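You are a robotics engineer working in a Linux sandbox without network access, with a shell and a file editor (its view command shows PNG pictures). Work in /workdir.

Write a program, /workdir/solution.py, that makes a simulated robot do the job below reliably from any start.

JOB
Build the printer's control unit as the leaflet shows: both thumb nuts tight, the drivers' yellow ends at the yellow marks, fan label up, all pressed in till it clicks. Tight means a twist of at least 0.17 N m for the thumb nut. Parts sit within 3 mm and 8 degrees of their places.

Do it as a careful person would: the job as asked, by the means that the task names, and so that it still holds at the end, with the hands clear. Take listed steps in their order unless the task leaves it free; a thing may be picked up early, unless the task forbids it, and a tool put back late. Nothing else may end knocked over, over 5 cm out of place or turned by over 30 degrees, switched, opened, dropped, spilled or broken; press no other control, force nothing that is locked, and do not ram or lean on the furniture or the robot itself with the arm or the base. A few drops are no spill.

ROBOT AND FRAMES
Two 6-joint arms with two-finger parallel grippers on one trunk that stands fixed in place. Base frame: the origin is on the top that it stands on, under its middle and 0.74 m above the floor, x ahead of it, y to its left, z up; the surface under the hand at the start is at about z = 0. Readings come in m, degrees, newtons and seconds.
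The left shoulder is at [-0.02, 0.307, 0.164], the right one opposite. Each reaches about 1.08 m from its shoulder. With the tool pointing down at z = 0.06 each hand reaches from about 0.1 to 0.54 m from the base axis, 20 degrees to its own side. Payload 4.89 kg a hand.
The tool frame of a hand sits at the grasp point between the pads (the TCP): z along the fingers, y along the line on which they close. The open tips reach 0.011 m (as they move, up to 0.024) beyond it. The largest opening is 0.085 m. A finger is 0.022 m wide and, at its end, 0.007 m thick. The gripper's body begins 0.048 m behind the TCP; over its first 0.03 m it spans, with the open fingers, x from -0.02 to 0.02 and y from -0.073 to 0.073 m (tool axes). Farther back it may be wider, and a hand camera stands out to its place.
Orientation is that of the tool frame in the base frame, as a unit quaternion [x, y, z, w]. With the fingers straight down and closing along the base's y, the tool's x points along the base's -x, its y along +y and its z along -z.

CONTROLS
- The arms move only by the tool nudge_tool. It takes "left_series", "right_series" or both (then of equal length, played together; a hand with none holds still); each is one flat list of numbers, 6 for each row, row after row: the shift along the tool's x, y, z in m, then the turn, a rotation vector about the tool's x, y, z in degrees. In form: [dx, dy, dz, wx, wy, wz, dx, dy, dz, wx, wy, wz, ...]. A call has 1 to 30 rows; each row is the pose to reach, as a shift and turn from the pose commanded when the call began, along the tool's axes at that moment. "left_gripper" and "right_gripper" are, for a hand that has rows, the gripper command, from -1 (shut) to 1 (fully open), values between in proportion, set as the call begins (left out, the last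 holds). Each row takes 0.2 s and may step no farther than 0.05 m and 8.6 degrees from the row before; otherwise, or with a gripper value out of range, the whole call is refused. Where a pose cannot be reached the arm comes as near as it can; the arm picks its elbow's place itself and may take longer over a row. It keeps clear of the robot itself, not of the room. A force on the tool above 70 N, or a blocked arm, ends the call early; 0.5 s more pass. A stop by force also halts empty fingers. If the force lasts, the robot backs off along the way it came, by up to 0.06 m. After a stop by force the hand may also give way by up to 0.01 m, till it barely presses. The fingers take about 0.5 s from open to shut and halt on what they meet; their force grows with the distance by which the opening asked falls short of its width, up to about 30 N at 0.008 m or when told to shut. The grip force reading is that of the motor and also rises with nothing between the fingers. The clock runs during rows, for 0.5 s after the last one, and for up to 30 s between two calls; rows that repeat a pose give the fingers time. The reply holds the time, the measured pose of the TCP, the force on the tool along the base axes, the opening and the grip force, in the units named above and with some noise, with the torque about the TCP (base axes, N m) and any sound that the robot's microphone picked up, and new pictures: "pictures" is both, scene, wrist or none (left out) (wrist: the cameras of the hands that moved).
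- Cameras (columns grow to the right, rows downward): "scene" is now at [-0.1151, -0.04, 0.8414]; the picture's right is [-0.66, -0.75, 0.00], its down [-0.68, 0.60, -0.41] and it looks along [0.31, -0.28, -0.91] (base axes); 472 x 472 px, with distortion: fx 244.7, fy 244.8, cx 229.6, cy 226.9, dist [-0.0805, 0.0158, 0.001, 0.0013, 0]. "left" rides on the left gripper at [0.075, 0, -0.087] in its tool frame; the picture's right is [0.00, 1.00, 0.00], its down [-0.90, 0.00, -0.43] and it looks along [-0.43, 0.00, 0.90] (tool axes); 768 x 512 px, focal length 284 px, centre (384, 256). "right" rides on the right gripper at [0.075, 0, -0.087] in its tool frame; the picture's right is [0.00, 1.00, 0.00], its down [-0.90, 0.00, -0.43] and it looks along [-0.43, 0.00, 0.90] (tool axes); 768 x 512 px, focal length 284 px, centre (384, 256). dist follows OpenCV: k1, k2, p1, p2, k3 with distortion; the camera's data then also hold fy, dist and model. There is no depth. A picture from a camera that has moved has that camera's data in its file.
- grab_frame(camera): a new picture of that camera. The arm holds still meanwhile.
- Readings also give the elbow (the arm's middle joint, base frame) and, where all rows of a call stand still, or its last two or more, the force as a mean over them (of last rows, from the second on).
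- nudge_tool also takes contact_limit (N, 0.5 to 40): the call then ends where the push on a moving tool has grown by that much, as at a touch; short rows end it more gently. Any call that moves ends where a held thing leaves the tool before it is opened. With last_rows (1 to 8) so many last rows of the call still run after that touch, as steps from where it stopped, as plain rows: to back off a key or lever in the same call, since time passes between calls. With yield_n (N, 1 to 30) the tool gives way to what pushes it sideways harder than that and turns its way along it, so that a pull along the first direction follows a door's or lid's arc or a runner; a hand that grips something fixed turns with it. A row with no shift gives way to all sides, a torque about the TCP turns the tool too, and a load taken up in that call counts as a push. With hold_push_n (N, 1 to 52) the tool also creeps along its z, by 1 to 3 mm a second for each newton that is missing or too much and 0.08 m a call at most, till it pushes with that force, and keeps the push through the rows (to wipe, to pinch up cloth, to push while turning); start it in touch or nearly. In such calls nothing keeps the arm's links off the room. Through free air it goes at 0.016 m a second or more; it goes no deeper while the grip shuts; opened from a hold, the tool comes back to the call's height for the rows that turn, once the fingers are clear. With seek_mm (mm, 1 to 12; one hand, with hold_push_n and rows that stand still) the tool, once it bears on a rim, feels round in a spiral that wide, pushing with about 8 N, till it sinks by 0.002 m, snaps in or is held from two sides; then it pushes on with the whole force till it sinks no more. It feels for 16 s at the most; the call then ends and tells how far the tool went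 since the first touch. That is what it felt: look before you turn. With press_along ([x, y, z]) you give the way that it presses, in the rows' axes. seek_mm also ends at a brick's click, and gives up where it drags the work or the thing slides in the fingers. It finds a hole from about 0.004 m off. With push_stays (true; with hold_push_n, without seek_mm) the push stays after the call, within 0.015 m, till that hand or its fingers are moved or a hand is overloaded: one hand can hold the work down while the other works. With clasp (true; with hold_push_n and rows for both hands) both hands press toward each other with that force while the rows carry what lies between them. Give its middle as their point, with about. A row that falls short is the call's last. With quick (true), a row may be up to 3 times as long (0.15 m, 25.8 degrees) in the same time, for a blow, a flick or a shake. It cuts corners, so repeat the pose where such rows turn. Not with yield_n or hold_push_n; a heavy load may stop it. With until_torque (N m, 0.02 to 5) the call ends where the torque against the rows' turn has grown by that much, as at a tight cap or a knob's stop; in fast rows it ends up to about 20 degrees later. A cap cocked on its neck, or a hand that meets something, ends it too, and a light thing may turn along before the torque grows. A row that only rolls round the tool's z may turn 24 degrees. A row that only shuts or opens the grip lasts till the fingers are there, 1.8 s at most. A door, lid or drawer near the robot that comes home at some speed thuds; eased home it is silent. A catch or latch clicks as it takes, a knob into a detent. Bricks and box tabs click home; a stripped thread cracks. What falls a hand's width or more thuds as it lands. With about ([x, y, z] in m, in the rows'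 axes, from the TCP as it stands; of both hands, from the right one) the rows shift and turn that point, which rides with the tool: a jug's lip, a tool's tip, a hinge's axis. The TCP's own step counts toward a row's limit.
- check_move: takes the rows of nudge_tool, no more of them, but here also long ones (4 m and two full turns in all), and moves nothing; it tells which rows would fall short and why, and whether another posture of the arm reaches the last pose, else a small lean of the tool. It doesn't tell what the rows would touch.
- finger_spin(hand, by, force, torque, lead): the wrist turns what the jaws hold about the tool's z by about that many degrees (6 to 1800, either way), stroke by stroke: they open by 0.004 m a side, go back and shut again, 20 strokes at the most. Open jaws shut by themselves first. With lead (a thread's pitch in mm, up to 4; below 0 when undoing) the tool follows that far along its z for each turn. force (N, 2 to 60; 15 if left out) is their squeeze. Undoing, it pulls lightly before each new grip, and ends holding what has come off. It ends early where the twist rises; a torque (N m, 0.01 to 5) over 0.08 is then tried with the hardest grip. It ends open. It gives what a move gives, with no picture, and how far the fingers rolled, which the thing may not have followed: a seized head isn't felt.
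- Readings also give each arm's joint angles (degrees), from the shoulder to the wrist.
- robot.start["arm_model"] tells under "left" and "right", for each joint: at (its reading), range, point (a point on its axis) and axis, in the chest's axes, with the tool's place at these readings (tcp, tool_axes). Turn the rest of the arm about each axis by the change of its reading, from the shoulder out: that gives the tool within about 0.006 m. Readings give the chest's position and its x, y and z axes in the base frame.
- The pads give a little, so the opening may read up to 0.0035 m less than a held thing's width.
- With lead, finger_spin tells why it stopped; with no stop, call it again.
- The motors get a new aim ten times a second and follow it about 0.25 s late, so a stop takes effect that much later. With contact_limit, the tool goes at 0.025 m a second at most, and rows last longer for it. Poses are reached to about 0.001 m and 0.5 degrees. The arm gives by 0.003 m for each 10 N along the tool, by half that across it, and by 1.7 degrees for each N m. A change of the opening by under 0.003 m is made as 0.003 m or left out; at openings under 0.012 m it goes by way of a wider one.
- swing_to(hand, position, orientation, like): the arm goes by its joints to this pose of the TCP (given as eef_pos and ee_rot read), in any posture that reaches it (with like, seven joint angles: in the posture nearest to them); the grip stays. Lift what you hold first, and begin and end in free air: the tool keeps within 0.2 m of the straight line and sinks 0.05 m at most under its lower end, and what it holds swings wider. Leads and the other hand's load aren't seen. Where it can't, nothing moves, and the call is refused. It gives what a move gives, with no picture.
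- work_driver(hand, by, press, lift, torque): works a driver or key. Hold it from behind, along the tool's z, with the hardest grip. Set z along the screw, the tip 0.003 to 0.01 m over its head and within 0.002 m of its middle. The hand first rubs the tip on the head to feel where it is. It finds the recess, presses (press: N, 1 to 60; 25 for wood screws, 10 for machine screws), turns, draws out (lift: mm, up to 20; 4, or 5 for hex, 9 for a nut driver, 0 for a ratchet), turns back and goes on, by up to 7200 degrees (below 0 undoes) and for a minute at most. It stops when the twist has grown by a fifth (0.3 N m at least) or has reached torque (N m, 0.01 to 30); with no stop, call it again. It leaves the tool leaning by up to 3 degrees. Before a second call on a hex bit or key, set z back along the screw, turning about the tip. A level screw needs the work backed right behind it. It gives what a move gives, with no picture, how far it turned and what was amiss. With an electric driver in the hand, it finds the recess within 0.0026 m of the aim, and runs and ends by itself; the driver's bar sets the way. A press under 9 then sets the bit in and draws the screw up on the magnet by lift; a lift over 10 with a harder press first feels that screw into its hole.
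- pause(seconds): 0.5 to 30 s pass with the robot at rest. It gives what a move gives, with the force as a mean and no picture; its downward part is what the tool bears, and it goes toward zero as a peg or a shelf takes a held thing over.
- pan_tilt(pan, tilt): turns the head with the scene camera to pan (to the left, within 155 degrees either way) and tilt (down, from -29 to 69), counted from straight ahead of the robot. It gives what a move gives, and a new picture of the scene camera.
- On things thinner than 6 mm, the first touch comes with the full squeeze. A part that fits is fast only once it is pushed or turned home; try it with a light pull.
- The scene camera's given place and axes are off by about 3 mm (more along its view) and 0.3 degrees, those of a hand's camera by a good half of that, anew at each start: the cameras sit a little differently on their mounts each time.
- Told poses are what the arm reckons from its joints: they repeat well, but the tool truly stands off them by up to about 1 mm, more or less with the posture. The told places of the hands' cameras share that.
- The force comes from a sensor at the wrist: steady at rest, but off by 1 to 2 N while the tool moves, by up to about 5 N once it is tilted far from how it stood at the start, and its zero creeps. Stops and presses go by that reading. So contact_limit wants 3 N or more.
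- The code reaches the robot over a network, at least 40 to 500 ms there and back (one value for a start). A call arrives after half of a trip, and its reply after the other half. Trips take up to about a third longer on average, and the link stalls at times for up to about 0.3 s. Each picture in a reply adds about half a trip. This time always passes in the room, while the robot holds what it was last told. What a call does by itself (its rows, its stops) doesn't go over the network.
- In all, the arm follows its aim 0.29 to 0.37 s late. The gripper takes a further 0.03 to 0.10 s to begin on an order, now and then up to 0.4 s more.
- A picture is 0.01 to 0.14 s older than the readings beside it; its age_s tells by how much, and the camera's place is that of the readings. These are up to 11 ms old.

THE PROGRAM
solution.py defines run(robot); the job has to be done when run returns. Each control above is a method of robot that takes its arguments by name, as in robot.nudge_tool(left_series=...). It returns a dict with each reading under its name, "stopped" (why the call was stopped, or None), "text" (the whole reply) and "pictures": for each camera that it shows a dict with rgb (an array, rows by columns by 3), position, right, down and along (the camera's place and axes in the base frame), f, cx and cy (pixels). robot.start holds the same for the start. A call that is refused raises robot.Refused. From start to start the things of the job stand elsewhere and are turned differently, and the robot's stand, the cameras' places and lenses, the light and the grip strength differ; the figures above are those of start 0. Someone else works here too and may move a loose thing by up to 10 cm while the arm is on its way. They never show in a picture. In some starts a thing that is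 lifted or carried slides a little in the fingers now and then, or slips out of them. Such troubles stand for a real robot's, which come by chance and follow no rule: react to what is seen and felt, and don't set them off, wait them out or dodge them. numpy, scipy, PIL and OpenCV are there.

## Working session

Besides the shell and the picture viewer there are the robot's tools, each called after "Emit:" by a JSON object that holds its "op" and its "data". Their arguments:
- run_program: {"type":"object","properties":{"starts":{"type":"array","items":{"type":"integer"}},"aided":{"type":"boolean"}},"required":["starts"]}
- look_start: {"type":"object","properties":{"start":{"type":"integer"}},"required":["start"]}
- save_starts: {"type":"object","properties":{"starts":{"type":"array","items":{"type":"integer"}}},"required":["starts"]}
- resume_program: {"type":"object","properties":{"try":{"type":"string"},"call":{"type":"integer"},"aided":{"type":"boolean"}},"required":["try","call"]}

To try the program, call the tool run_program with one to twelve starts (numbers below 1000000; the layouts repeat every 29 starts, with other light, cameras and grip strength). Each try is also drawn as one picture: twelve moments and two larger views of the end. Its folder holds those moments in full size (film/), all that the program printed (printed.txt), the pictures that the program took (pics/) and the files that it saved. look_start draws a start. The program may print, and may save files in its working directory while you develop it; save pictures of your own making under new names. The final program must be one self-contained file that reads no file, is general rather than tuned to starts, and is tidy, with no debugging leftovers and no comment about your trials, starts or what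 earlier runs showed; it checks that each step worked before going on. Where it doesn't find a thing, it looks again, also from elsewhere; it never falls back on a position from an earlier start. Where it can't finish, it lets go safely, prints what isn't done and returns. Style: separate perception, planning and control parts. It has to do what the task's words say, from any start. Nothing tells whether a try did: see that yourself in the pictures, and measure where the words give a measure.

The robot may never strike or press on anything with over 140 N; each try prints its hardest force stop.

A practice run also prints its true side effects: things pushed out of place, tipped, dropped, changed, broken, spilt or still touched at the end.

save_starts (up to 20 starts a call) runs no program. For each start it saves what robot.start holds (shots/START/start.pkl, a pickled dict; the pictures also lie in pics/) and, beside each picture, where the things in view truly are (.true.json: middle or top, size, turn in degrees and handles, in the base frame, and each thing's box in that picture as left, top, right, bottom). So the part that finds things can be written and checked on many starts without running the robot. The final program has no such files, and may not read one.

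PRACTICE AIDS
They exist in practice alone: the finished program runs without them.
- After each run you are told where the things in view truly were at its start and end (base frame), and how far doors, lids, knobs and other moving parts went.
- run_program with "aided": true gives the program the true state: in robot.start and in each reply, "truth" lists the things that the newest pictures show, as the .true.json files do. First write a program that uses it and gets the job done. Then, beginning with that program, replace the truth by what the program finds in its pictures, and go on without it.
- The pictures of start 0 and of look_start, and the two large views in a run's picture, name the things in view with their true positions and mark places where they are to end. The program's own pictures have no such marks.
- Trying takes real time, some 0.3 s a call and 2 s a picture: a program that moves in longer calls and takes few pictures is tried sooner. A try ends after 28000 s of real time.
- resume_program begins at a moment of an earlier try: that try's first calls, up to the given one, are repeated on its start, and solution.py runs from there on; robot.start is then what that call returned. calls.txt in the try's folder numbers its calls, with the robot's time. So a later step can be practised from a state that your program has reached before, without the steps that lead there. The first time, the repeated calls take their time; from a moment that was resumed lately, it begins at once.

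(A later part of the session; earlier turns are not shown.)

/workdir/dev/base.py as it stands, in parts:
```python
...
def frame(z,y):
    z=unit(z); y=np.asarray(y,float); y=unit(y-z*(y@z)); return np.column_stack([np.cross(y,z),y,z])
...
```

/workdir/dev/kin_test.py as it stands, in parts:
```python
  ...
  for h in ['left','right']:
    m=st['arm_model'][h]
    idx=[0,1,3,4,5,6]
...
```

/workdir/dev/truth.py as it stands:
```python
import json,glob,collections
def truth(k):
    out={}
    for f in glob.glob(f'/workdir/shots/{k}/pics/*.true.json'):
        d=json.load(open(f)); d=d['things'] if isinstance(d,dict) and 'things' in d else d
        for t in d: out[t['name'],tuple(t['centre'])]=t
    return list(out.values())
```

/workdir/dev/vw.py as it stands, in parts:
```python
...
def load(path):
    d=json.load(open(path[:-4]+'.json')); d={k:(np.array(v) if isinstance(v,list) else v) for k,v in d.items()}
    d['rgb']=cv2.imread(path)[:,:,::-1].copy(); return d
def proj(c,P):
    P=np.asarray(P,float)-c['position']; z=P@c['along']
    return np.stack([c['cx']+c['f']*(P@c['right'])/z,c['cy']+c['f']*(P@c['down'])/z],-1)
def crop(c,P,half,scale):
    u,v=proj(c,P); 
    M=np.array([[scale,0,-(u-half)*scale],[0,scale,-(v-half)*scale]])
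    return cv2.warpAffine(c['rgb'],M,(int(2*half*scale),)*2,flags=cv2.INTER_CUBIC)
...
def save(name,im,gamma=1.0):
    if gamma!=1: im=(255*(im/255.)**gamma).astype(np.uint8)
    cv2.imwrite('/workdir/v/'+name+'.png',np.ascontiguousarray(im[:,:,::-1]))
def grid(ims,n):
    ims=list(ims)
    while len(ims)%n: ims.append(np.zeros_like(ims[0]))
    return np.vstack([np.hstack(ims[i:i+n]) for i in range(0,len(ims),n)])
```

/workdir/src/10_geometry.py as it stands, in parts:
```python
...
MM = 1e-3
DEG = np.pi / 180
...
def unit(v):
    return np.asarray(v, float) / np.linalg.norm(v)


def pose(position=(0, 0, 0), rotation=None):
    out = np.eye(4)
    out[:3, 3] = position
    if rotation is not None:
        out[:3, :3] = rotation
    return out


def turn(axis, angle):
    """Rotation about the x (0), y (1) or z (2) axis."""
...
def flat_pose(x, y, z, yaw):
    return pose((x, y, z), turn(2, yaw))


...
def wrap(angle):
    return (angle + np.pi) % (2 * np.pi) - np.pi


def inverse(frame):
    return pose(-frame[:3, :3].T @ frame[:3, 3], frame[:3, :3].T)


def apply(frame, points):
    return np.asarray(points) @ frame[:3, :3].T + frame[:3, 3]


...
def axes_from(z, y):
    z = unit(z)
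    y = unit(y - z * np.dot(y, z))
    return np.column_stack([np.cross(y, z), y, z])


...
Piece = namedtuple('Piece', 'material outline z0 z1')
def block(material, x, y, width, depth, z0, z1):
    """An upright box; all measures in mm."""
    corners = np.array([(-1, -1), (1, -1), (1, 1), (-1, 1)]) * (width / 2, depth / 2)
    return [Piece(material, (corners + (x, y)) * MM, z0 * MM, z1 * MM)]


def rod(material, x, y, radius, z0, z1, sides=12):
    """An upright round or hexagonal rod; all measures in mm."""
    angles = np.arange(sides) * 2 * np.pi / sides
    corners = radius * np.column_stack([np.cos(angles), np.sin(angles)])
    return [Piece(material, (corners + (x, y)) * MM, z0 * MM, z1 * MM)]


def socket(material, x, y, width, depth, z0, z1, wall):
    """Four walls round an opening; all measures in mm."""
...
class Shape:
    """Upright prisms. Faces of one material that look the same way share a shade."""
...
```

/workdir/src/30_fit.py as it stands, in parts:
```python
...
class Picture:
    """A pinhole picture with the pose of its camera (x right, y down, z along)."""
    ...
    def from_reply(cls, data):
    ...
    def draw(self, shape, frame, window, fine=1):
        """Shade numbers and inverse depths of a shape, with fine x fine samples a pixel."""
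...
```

```bash
cd /workdir; python -c "
import sys; sys.path.insert(0,'dev'); from truth import *
c=collections.defaultdict(collections.Counter)
import re
for k in range(29):
    for t in truth(k): c[re.sub(r' ?\d+$','',t['name'])][(t.get('tilt'),tuple(t.get('size',())),tuple(t.get('foot_top_z',())))]+=1
for n,v in c.items(): print(n,sum(v.values()),v.most_common(3))
for k in (0,1): print([(t['name'],t['centre'],t.get('yaw')) for t in truth(k) if 'leaf' in t['name'] or 'size' not in t])
"
```

```text
controller chassis 29 [((0, (0.304, 0.146, 0.04), (0.0, 0.04)), 29)]
control board 29 [((0, (0.17, 0.1, 0.028), (0.0, 0.028)), 29)]
stepper driver 122 [((97, (0.015, 0.021, 0.024), (-0.002, 0.017)), 111), ((0, (0.015, 0.021, 0.024), (0.0, 0.024)), 11)]
terminal block 83 [((90, (0.019, 0.013, 0.021), (0.0, 0.013)), 83)]
blade fuse 47 [((90, (0.005, 0.019, 0.019), (0.0, 0.005)), 47)]
relay 28 [((90, (0.02, 0.016, 0.024), (0.0, 0.016)), 28)]
radio module 29 [((100, (0.024, 0.022, 0.038), (-0.005, 0.024)), 29)]
thumb nut 58 [((0, (0.024, 0.024, 0.018), (0.0, 0.018)), 58)]
fan bridge 17 [((90, (0.052, 0.128, 0.064), (0.0, 0.052)), 14), ((0, (0.052, 0.128, 0.064), (0.0, 0.064)), 3)]
board fan 9 [((0, (0.05, 0.05, 0.015), (0.0, 0.015)), 9)]
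control unit leaflet 5 [((0, (0.42, 0.193, 0.265), (0.0, 0.265)), 5)]
fuse stand 4 [((0, (0.072, 0.04, 0.012), (0.0, 0.012)), 4)]
orange t-shirt 1 [((None, (), ()), 1)]
[]
[('control unit leaflet', [0.595, -0.048, 0.133], -90.0)]
```

```bash
cd /workdir; ls runs/006_start1/pics | head -60 | tr '\n' ' '; ls v; cat runs/006_start1/log.txt 2>/dev/null | head -30; cat dev/x3.py
```

```text
000_left.json 000_left.png 000_right.json 000_right.png 000_scene.json 000_scene.png 002_right.json 002_right.png 002_scene.json 002_scene.png 004_right.json 004_right.png 006_right.json 006_right.png 007_right.json 007_right.png 012_right.json 012_right.png 013_right.json 013_right.png 015_right.json 015_right.png 019_right.json 019_right.png 020_right.json 020_right.png 022_right.json 022_right.png 026_right.json 026_right.png 028_right.json 028_right.png 029_right.json 029_right.png 031_right.json 031_right.png 034_right.json 034_right.png 035_right.json 035_right.png 036_right.json 036_right.png 038_right.json 038_right.png 039_right.json 039_right.png 040_right.json 040_right.png a.png
b.png
c.png
scenes.png
def run(robot):
    b=Bot(robot)
    T=robot.start['truth']
    print('wall0',time.time())
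    def around(h,c,yaws,z,name,back=0.02):
        for yaw in yaws:
            R=down(yaw)
            p=np.array([c[0],c[1],z])-R[:,0]*back
            o=jmove(b,h,p,R,pictures='wrist')
            print('PIC',name,yaw,o is not None)
    def get(n): return [t for t in T if t['name']==n]
    jmove(b,'left',[0.35,0.3,0.3],down(0))
    jmove(b,'right',[0.4,-0.3,0.3],down(0),pictures='both')
    for n,z,yaws in [('terminal block',0.04,[-90,0,90]),('board fan',0.045,[-60,0,60]),('thumb nut',0.045,[-60,0,60]),('fan bridge',0.09,[-90,0,90,150])]:
        if not get(n): continue
        t=get(n)[0]
        if t['centre'][0]<0.3: continue
        jmove(b,'right',[t['centre'][0]-0.02,t['centre'][1],0.12],down(0))
        around('right',t['centre'],yaws,z,n,0.015)
        jmove(b,'right',[t['centre'][0]-0.02,t['centre'][1],0.12],down(0))
    lf=get('control unit leaflet')
    if lf:
        c=lf[0]['centre']
        for dy,dx,z in [(-0.13,-0.10,0.06),(0,-0.10,0.06),(0.13,-0.10,0.06),(0.13,-0.06,0.13),(0,-0.06,0.13),(-0.1,-0.06,0.13)]:
            jmove(b,'right',[c[0]+dx,c[1]+dy,z],frame([0.7,0,-0.7],[0,1,0]),pictures='wrist')
    print('wall1',time.time())
```

```bash
cd /workdir; python -c "
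import sys,glob; sys.path.insert(0,'dev'); import vw,cv2,numpy as np
from truth import *
ims=[]
for k in (1,3,5):
  for t in truth(k):
    if t['name']!='terminal block': continue
    for f in sorted(glob.glob(f'runs/006_start{k}/pics/*_right.png')):
        c=vw.load(f); d=np.linalg.norm(c['position']-t['centre']); u,v=vw.proj(c,t['centre'])
        if d<0.21 and 30<u<738 and 30<v<290: ims.append(vw.crop(c,t['centre'],28,5))
print(len(ims)); vw.save('a',vw.grid(ims[:15],5),0.7)
fs=sorted(glob.glob('runs/006_start1/pics/*_right.png'))[-6:]
vw.save('b',vw.grid([vw.load(f)['rgb'][:300] for f in fs],2),0.8)
"
```

```text
11
```

View /workdir/v/a.png

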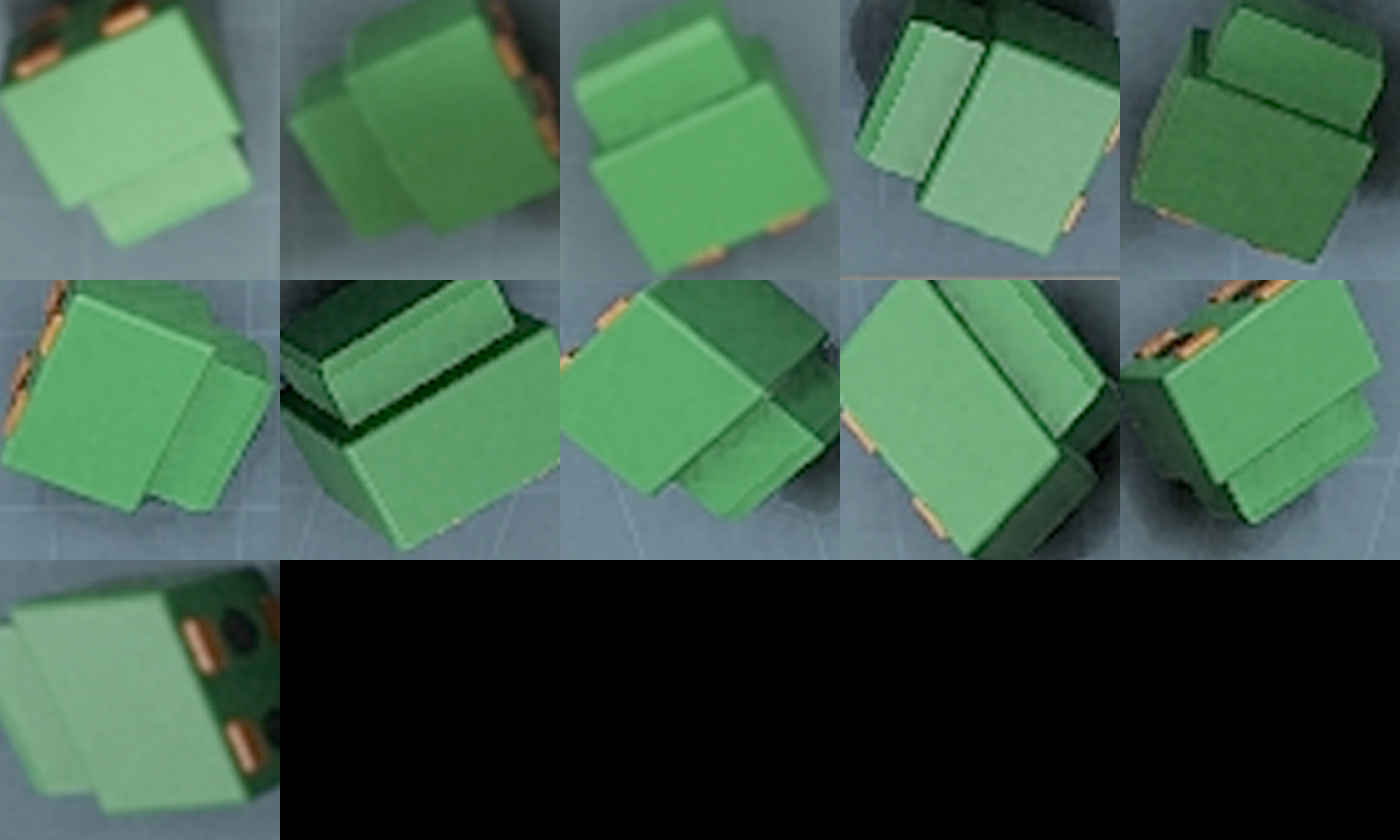

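View /workdir/v/b.png

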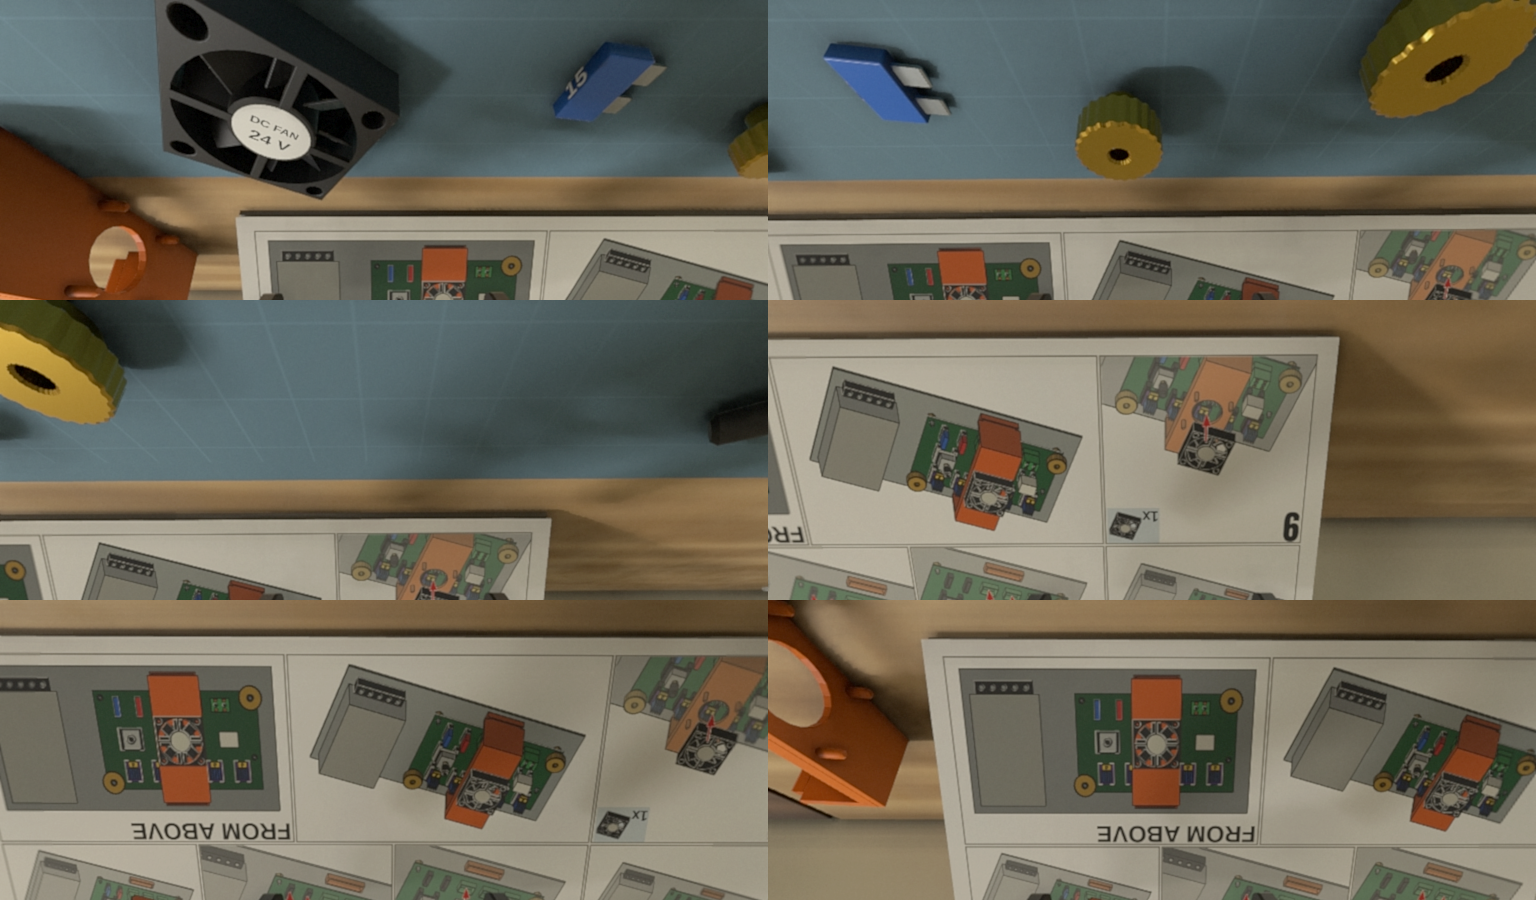

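```bash
cd /workdir; cat > src/20_models.py <<'E'


# =============================================================================
# The kit: shapes (mm, origin under the middle), handles and places
# =============================================================================

def placed(pieces, frame):
    """The pieces shifted and turned about z by a frame."""
    return [Piece(piece.material, piece.outline @ frame[:2, :2].T + frame[:2, 3],
                  piece.z0 + frame[2, 3], piece.z1 + frame[2, 3]) for piece in pieces]


def pin_headers(spacing, count, top):
    pieces = []
    for x in (-spacing / 2, spacing / 2):
        pieces += block('black', x, 0, 2.5, 2.54 * count, 5.9, top)
        for i in range(count):
            pieces += block('brass', x, (i - (count - 1) / 2) * 2.54, 1, 1, 0, 5.9)
    return pieces


def driver_pieces():
    return (pin_headers(12.7, 8, 8) + block('purple', 0, 0, 15.2, 20.7, 8, 9.6)
            + block('navy', 0, 2.5, 12, 12, 9.6, 23.6) + block('yellow', 0, -7.15, 9.7, 5.3, 9.6, 14.6))


def relay_pieces():
    return pin_headers(14, 4, 8.1) + block('white', 0, 0, 19.6, 15.7, 8.1, 24)


def radio_pieces():
    return (pin_headers(21, 8, 8.3) + block('black pcb', 0, 0, 24, 22, 8.3, 10)
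            + block('steel', 0, 0, 16.6, 16.4, 10, 19.4) + rod('brass nut', 0, 0, 3, 19.4, 23, 6)
            + rod('black antenna', 0, 0, 4.4, 23, 37.5))


def terminal_pieces():
    pieces = block('green', 0, 0, 18.6, 12.6, 7, 20.8) + block('green plug', 0, 0, 15.2, 8.5, 0, 7)
    for x in (-4.5, 4.5):
        pieces += rod('black', x, 0, 2, 20.8, 20.9, 8)
        pieces += block('copper', x, -4.6, 4.2, 1.6, 20.8, 21.6) + block('copper', x, 4.6, 4.2, 1.6, 20.8, 21.6)
    return pieces


def fuse_pieces(colour):
    return (block(colour, 0, 0, 5, 18.8, 6.8, 19)
            + block('steel', 0, -4.7, 0.8, 5.3, 0, 6.8) + block('steel', 0, 4.7, 0.8, 5.3, 0, 6.8))


def nut_pieces():
    return (rod('brass', 0, 0, 11.8, 8, 18, 24) + rod('brass collar', 0, 0, 7, 0, 8)
            + rod('black', 0, 0, 3, 18, 18.1))


def fan_pieces():
    pieces = (block('black', 0, 0, 50, 50, 0, 15) + rod('black well', 0, 0, 23.1, 15, 15.05, 24)
              + block('black', 0, 0, 46, 2.6, 15, 15.1) + block('black', 0, 0, 2.6, 46, 15, 15.1)
              + rod('white', 0, 0, 10.4, 15, 15.2, 24))
    for x, y in itertools.product((-20, 20), repeat=2):
        pieces += rod('black hole', x, y, 3, 15, 15.05)
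    return pieces


def bridge_pieces():
    pieces = block('orange', 0, 0, 52, 128, 50, 54) + rod('open', 0, 0, 14, 54, 54.05, 16)
    for side in (-1, 1):
        pieces += block('orange', 0, side * 62, 51.5, 4, 8.3, 50) + block('orange', 0, side * 62, 39, 4, 0, 8.3)
        pieces += block('orange', side * 24.5, 0, 3, 120, 42, 50)
    for x, y in itertools.product((-20, 20), repeat=2):
        pieces += rod('orange peg', x, y, 2.6, 54, 64, 8)
    return pieces


DRIVER_XS, TERMINAL_XS = (-64, -34.5, -5, 24.5, 54), (-46, -17, 12)
STUDS, POSTS = ((-78, -43), (78, 43)), ((-78, 16), (78, -43))
BOARD_TOP, SOCKET_TOP = 2, 10.2
BOARD_ON_CHASSIS = pose(np.array([-50, 0, 11]) * MM)


def board_pieces():
    def slots(x, y, spacing, length):
        return sum((socket('black', x + side * spacing / 2, y, 5, length, BOARD_TOP, SOCKET_TOP, 0.9)
                    for side in (-1, 1)), [])

    pieces = block('pcb', 0, 0, 170, 100, 0, BOARD_TOP) + slots(-52, -2, 14, 13.7) + slots(52, -2, 21, 23.2)
    for x, y in STUDS + POSTS:
        pieces += rod('brass', x, y, 5.55, BOARD_TOP, 2.05, 16) + rod('open', x, y, 2.7, BOARD_TOP, 2.1)
    for x in DRIVER_XS:
        pieces += slots(x, 31, 12.7, 23.3) + block('yellow', x, 15.6, 12, 4.8, BOARD_TOP, 2.05)
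    for x in TERMINAL_XS:
        pieces += socket('green', x, -36, 20, 14, BOARD_TOP, SOCKET_TOP, 1.5)
    for colour, x in (('red', 39), ('blue', 62)):
        pieces += block(colour, x, -34, 17, 29, BOARD_TOP, 2.05)
        pieces += socket('black', x, -34, 6, 19.7, BOARD_TOP, SOCKET_TOP, 0.9)
    pieces += block('steel', 2.5, -3.1, 34, 16, BOARD_TOP, 5)
    for fin in range(8):
        pieces += block('steel', 2.5 + (fin - 3.5) * 4.6, -3.1, 1.8, 16, 5, 27.7)
    return pieces


def fixture_pieces():
    """The studs, posts and bridge sockets, in the frame of the seated board."""
    pieces = []
    for x, y in STUDS + POSTS:
        pieces += rod('brass', x, y, 4.8, -7, 0) + rod('steel', x, y, 2.3, 0, 14 if (x, y) in STUDS else 7, 8)
    return pieces + socket('orange', 0, -62, 47, 10.2, -7, 2, 1.5) + socket('orange', 0, 62, 47, 10.2, -7, 2, 1.5)


def chassis_pieces():
    return (block('steel', 0, 0, 304, 146, 0, 4) + placed(fixture_pieces(), BOARD_ON_CHASSIS)
            + block('steel supply', 106, 8.5, 74, 114, 4, 40) + block('white', 108, -23, 61, 47, 40, 40.05)
            + block('black', 108, -58, 57, 10, 4, 17))


def resting_poses(shape):
    """The ways in which a shape can lie on a table, with its centre of mass over the origin."""
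    weights = [cv2.contourArea(np.float32(p.outline / MM)) * (p.z1 - p.z0) for p in shape.pieces]
    middles = [(*p.outline.mean(0), (p.z0 + p.z1) / 2) for p in shape.pieces]
    mass_centre = np.average(middles, 0, weights)
    rests = [pose(-mass_centre * (1, 1, 0))]
    for axis in (0, 1):
        plane = [1 - axis, 2]
        hull = cv2.convexHull(np.float32(shape.vertices[:, plane] / MM))[:, 0] * MM
        for a, b in zip(hull, np.roll(hull, -1, 0)):
            along, up = unit(b - a), np.zeros(3)
            foot = np.dot(mass_centre[plane] - a, along)
            up[plane] = unit(mass_centre[plane] - a - foot * along)
            stable = 2 * MM < foot < np.linalg.norm(b - a) - 2 * MM
            if stable and all(np.dot(up, rest[2, :3]) < 0.95 for rest in rests):
                rotation = turn(axis, np.arctan2(up[1] - up[0], up[2]))
                x, y, _ = rotation @ mass_centre
                rests.append(pose((-x, -y, -np.min(shape.vertices @ up)), rotation))
    return rests


Handle = namedtuple('Handle', 'axis low high')


def handles(axes, x, y, width, depth, z0, z1):
    """A box (mm) that the fingers may pinch along each of the named axes."""
    low, high = np.array([x - width / 2, y - depth / 2, z0]), np.array([x + width / 2, y + depth / 2, z1])
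    return [Handle('xy'.index(axis), low * MM, high * MM) for axis in axes]


class Kind:
    """A kind of part. It looks the same in `symmetry` turns about its z. When it goes into its
    place it sinks by `travel`, and the fingers have to stay `floor` above its foot (both mm)."""

    def __init__(self, name, pieces, grips=(), symmetry=1, travel=0, floor=0, upright_only=False):
        self.name, self.shape, self.handles = name, Shape(pieces), grips
        self.travel, self.floor = travel * MM, floor * MM
        self.twins = [flat_pose(0, 0, 0, 2 * np.pi * i / symmetry) for i in range(symmetry)]
        self.rests = []
        for rest in resting_poses(self.shape)[:1 if upright_only else None]:
            if all((rest @ twin)[2, :3] @ other[2, :3] < 0.95 for twin in self.twins for other in self.rests):
                self.rests.append(rest)


CHASSIS = Kind('chassis', chassis_pieces(), upright_only=True)
BOARD = Kind('board', board_pieces(), handles('y', 2.5, -3.1, 34, 16, 12, 27.7), 1, 14, 13, True)
NUT = Kind('thumb nut', nut_pieces(), handles('xy', 0, 0, 23.6, 23.6, 8, 18), 12, 12, 10.5)
DRIVER = Kind('driver', driver_pieces(), handles('xy', 0, 2.5, 12, 12, 9.6, 23.6), 1, 6, 7.5)
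RADIO = Kind('radio', radio_pieces(),
             handles('xy', 0, 0, 16.6, 16.4, 10, 19.4) + handles('x', 0, 0, 24, 21, 5.9, 10), 2, 6, 1.5)
RELAY = Kind('relay', relay_pieces(), handles('xy', 0, 0, 19.6, 15.7, 8.1, 24), 2, 6, 7.5)
TERMINAL = Kind('terminal block', terminal_pieces(), handles('xy', 0, 0, 18.6, 12.6, 7, 20.8), 2, 7, 8.5)
RED_FUSE, BLUE_FUSE = (Kind(colour + ' fuse', fuse_pieces(colour), handles('xy', 0, 0, 5, 18.8, 6.8, 19), 2, 6.8, 2)
                       for colour in ('red', 'blue'))
BRIDGE = Kind('fan bridge', bridge_pieces(),
              handles('x', 0, 0, 52, 24, 42, 54) + handles('y', 0, -62, 51.5, 4, 8.3, 42)
              + handles('y', 0, 62, 51.5, 4, 8.3, 42), 2, 8.3, 12)
FAN = Kind('fan', fan_pieces(), handles('xy', 0, 0, 50, 50, 0, 15), 4, 10, 2.5)

Step = namedtuple('Step', 'kind seat')


def step(kind, x, y, z):
    """A part and its place in the frame of the seated board (mm)."""
    return Step(kind, pose(np.array([x, y, z]) * MM))


LEAFLET = ([step(BOARD, 0, 0, 0)] + [step(NUT, x, y, BOARD_TOP) for x, y in STUDS]
           + [step(DRIVER, x, 31, SOCKET_TOP - 5.9) for x in DRIVER_XS]
           + [step(RADIO, 52, -2, SOCKET_TOP - 5.9), step(RELAY, -52, -2, SOCKET_TOP - 5.9)]
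           + [step(TERMINAL, x, -36, SOCKET_TOP - 7) for x in TERMINAL_XS]
           + [step(RED_FUSE, 39, -34, SOCKET_TOP - 6.8), step(BLUE_FUSE, 62, -34, SOCKET_TOP - 6.8)]
           + [step(BRIDGE, 0, 0, -6.3), step(FAN, 0, 0, 47.7)])


# =============================================================================
# The robot: gripper geometry and arm kinematics
# =============================================================================

PAD_WIDTH, PAD_LENGTH, PAD_THICKNESS, PAD_CORNER, FULL_GAP = 22 * MM, 37.5 * MM, 6.5 * MM, 3.5 * MM, 85 * MM
SIDEWAYS = pose(rotation=np.array([[0, 0, 1], [1, 0, 0], [0, 1, 0]]))
FACE_ON = pose(rotation=np.array([[0, 1, 0], [0, 0, 1], [1, 0, 0]]))


def fingertip_reach(gap):
    """How far the fingertips stand beyond the TCP at this opening."""
    return np.sqrt(0.0575 ** 2 - (0.037 - (FULL_GAP - gap) / 2) ** 2) - 0.033


def pad_outline(tip):
    """The face of a pad as (z, x) corners in the tool frame."""
    half, c = PAD_WIDTH / 2, PAD_CORNER
    side = [(tip - PAD_LENGTH, half), (tip - c, half), (tip - 0.3 * c, half - 0.3 * c), (tip, half - c)]
    return np.array([(z, -x) for z, x in side] + side[::-1])


def pads_shape(gap):
    """Both pads, to be drawn at tool @ FACE_ON."""
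    outline, pieces = pad_outline(fingertip_reach(gap)), []
    for side in (-1, 1):
        for material, depths in (('pad', (0, 1.3 * MM)), ('finger', (1.3 * MM, PAD_THICKNESS))):
            pieces.append(Piece(f'{material} {side}', outline, *sorted(side * (gap / 2 + np.array(depths)))))
    return Shape(pieces)


def linkage_shape(gap):
    """The palm and the links that carry the pads, to be drawn at tool @ SIDEWAYS."""
    inner, tip = gap / 2 / MM, fingertip_reach(gap) / MM
    knuckle = 68 if inner < 30 else 72
    outlines = [(14, [(inner, tip - 37), (inner + 11, tip - 36), (inner + 27, tip - 43), (inner + 27, tip - 56),
                      (inner, tip - 50)]),
                (14, [(inner + 20, tip - 44), (inner + 33, tip - 47), (knuckle, -68), (knuckle - 2, -96), (42, -96)]),
                (20, [(inner + 5, tip - 41), (inner + 17, tip - 44), (20, -86), (5, -82), (inner + 2, tip - 50)]),
                (20, [(0, -48), (25, -50), (42, -80), (0, -96)])]
    return Shape([Piece('link', cv2.convexHull(np.float32(outline) * np.float32((side, 1)))[:, 0] * MM,
                        -half * MM, half * MM) for half, outline in outlines for side in (-1, 1)])


def edge_points(shape, spacing):
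    """Points along all edges of a shape."""
    points = []
    for piece in shape.pieces:
        rim = np.vstack([np.linspace(a, b, int(np.linalg.norm(b - a) / spacing) + 1, endpoint=False)
                         for a, b in zip(piece.outline, np.roll(piece.outline, -1, 0))])
        for z in np.linspace(piece.z0, piece.z1, int((piece.z1 - piece.z0) / spacing) + 2):
            corners = rim if z in (piece.z0, piece.z1) else piece.outline
            points.append(np.column_stack([corners, np.full(len(corners), z)]))
    return np.vstack(points)


def housing_points():
    """The gripper's housing, the camera on its stalk and the box opposite, in the tool frame."""
    pieces = block('box', -44, 0, 28, 28, -121, -87) + block('stalk', 55, 0, 36, 10, -125, -108)
    for z in range(-105, -280, -25):
        pieces += rod('housing', 0, 0, 38, z - 12, z, 20)
    camera = apply(pose((0.08, 0, -0.101), turn(1, -25 * DEG)),
                   edge_points(Shape(block('camera', 0, 0, 24, 24, -12, 12)), 9 * MM))
    return np.vstack([edge_points(Shape(pieces), 13 * MM), camera])


@functools.cache
def gripper_points(gap_mm):
    """Points on the pads, and points on the rest of the gripper, in the tool frame."""
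    pads = apply(FACE_ON, edge_points(pads_shape(gap_mm * MM), 2.5 * MM))
    links = apply(SIDEWAYS, edge_points(linkage_shape(gap_mm * MM), 10 * MM))
    return pads, np.vstack([links, housing_points()])


class Chain:
    """The kinematics of one arm, with its elbow up and its wrist not flipped."""
    UPPER, FORE, DROP, OFFSET, TOOL = 0.425, 0.392, 0.1, 0.134, 0.242

    def __init__(self, name, start):
        model = start['arm_model'][name]
        self.side = 1 if name == 'right' else -1
        self.shoulder = np.add(start['chest position'], model['point'][0])
        self.limits = np.delete(model['range'], 2, 0) * DEG
        self.flange = np.array([[-1, 0, 0], [0, 0, self.side], [0, self.side, 0]])

    def _joints_in_plane(self, q):
        """The elbow, the forearm's end and the wrist centre as (outward, sideways, up)."""
        pitch = q[1] + q[2] - q[3]
        elbow = self.UPPER * np.array([np.sin(q[1]), 0, np.cos(q[1])])
        end = elbow + self.FORE * np.array([np.sin(q[1] + q[2]), 0, np.cos(q[1] + q[2])])
        return elbow, end, end + (self.DROP * np.cos(pitch), self.side * self.OFFSET, -self.DROP * np.sin(pitch))

    def tool(self, q):
        plane = turn(2, self.side * q[0])
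        rotation = plane @ turn(1, q[1] + q[2] - q[3]) @ turn(0, -self.side * q[4]) @ turn(1, q[5]) @ self.flange
        wrist = self.shoulder + plane @ self._joints_in_plane(q)[2]
        return pose(wrist + self.TOOL * rotation[:, 2], rotation)

    def solve(self, frame, margin=0.0):
        """The joint angles for a pose of the tool, or None."""
        wrist = frame[:3, 3] - self.TOOL * frame[:3, 2] - self.shoulder
        outward_squared = wrist[0] ** 2 + wrist[1] ** 2 - self.OFFSET ** 2
        if outward_squared < 0.07 ** 2:
            return None
        outward = np.sqrt(outward_squared)
        heading = wrap(np.arctan2(wrist[1], wrist[0]) - np.arctan2(self.side * self.OFFSET, outward))
        local = turn(2, -heading) @ frame[:3, :3]
        bend, pitch = np.arccos(np.clip(self.side * local[1, 2], -1, 1)), np.arctan2(-local[0, 2], -local[2, 2])
        x, z = outward - self.DROP * np.cos(pitch), wrist[2] + self.DROP * np.sin(pitch)
        cosine = (x * x + z * z - self.UPPER ** 2 - self.FORE ** 2) / (2 * self.UPPER * self.FORE)
        if not -0.93 < cosine < 0.95 or not 15 * DEG < bend < 165 * DEG:
            return None
        elbow = np.arccos(cosine)
        lift = np.arctan2(x, z) - np.arctan2(self.FORE * np.sin(elbow), self.UPPER + self.FORE * cosine)
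        roll = (turn(1, pitch) @ turn(0, -self.side * bend)).T @ local @ self.flange.T
        q = np.array([self.side * heading, lift, elbow, (lift + elbow - pitch + np.pi / 2) % (2 * np.pi) - np.pi / 2,
                      bend, np.arctan2(roll[0, 2], roll[0, 0])])
        return q if np.all(q > self.limits[:, 0] + margin) and np.all(q < self.limits[:, 1] - margin) else None

    def spheres(self, q):
        """Rows of (x, y, z, radius) round the base and upper arm, the forearm, the wrist and the hand."""
        def row(a, b, count, radius):
            share = np.arange(count)[:, None] / (count - 1)
            return np.column_stack([a + share * np.subtract(b, a), np.full(count, radius)])

        def moved(frame, *rows):
            rows = np.vstack(rows)
            return np.column_stack([apply(frame, rows[:, :3]), rows[:, 3]])

        elbow, end, wrist = self._joints_in_plane(q)
        plane, aside = pose(self.shoulder, turn(2, self.side * q[0])), np.array([0, self.side * self.OFFSET, 0])
        return (moved(plane, row((0, 0, -0.13), (0, 0, 0), 4, 0.075), row(0.4 * aside, 1.15 * aside, 3, 0.072),
                      row(aside, elbow + aside, 10, 0.072)),
                moved(plane, row(elbow, end, 10, 0.06)),
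                moved(plane, row(end, end + aside, 4, 0.058), row(end + aside, wrist, 3, 0.05)),
                moved(self.tool(q), row((0, 0, -0.27), (0, 0, -0.11), 5, 0.045),
                      row((0.08, 0, -0.1), (-0.045, 0, -0.1), 2, 0.036),
                      row((0, -0.062, -0.085), (0, -0.046, 0), 3, 0.034),
                      row((0, 0.062, -0.085), (0, 0.046, 0), 3, 0.034)))
E
sed -i '1s/.*/import functools\nimport itertools/' src/10_geometry.py
cat > dev/lib.py <<'E'
import sys,json,glob,time,pickle,os
sys.path.insert(0,'/workdir/dev')
import vw
from truth import truth
for _f in sorted(glob.glob('/workdir/src/*.py')): exec(compile(open(_f).read(),_f,'exec'))
np.set_printoptions(precision=3,suppress=True,linewidth=170)
def start(k): return pickle.load(open(f'/workdir/shots/{k}/start.pkl','rb'))
E
cat > dev/t9.py <<'E'
exec(open('/workdir/dev/lib.py').read())
for k in (CHASSIS,BOARD,NUT,DRIVER,RADIO,RELAY,TERMINAL,RED_FUSE,BRIDGE,FAN):
    print(k.name,[r[2,:3].round(2).tolist() for r in k.rests],len(k.shape.faces),len(k.shape.materials))
s=start(0); print(s.keys())
for h in('left','right'):
    c=Chain(h,s); q=np.delete(s[h+'_joint angles'],2)*DEG; T=c.tool(q); print(T[:3,3],s[h+'_eef_pos'],(c.solve(T)-q))
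print([len(x) for x in gripper_points(20)])
ims=[]
for n,g in zip(['038','039','041','042','043','044','046'],[43.2,25.2,17.3,13.9,8.4,0,85.2]):
    d=vw.load(f'runs/007_start1/pics/{n}_left.png'); p=Picture.from_reply(d)
    mount=pose((0.0756,0,-0.0874),axes_from((-0.4284,0,0.9036),np.array([-0.9036,0,-0.4284])))
    tool=p.eye@inverse(mount); w=(0,0,768,512)
    m=(p.draw(pads_shape(g*MM),tool@FACE_ON,w)[1]>0)|(p.draw(linkage_shape(g*MM),tool@SIDEWAYS,w)[1]>0)
    im=(255*(d['rgb']/255.)**.55).astype(np.uint8); e=cv2.morphologyEx(m.astype(np.uint8),cv2.MORPH_GRADIENT,np.ones((2,2)))>0; im[e]=(255,0,0); ims.append(im[256:])
vw.save('a',vw.grid(ims,2))
E
python dev/t9.py
```

```text
chassis [[0.0, 0.0, 1.0]] 165 49
board [[0.0, 0.0, 1.0]] 550 32
thumb nut [[0.0, 0.0, 1.0], [0.0, 0.0, -1.0], [0.0, 1.0, 0.0], [0.0, 0.86, 0.51]] 41 30
driver [[0.0, 0.0, 1.0], [0.0, -0.99, -0.13], [0.0, 0.0, -1.0], [0.0, 0.82, -0.57], [-0.99, 0.0, -0.11], [0.99, 0.0, -0.11]] 126 31
radio [[0.0, 0.0, 1.0], [0.0, -0.97, -0.23], [0.0, 0.0, -1.0], [-0.96, 0.0, -0.27]] 142 47
relay [[0.0, 0.0, 1.0], [0.0, 0.0, -1.0], [0.0, 1.0, 0.0], [1.0, 0.0, 0.0]] 66 19
terminal block [[0.0, 0.0, 1.0], [0.0, 0.0, -1.0], [0.0, 1.0, 0.0], [1.0, 0.0, 0.0]] 38 20
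red fuse [[0.0, 0.0, 1.0], [0.0, 0.0, -1.0], [0.0, 1.0, 0.0], [1.0, 0.0, 0.0]] 18 13
fan bridge [[0.0, 0.0, 1.0], [0.0, 0.0, -1.0], [0.0, 1.0, 0.0]] 83 18
fan [[0.0, 0.0, 1.0], [0.0, 0.0, -1.0], [0.0, 1.0, 0.0]] 14 10
dict_keys(['stopped', 'text', 'clock', 'left_eef_pos', 'left_ee_rot', 'left_ft_force', 'left_torque', 'left_finger_gap', 'left_grasp_force', 'left_joint angles', 'left_elbow', 'right_eef_pos', 'right_ee_rot', 'right_ft_force', 'right_torque', 'right_finger_gap', 'right_grasp_force', 'right_joint angles', 'right_elbow', 'chest position', 'chest axes', 'head pan, tilt', 'pictures', 'arm_model'])
[ 0.553 -0.092  0.284] [0.5537, -0.0914, 0.2844] [-0. -0.  0.  0.  0. -0.]
[ 0.208 -0.922  0.259] [0.2078, -0.9218, 0.2595] [-0.  0. -0. -0.  0. -0.]
[448, 748]
```

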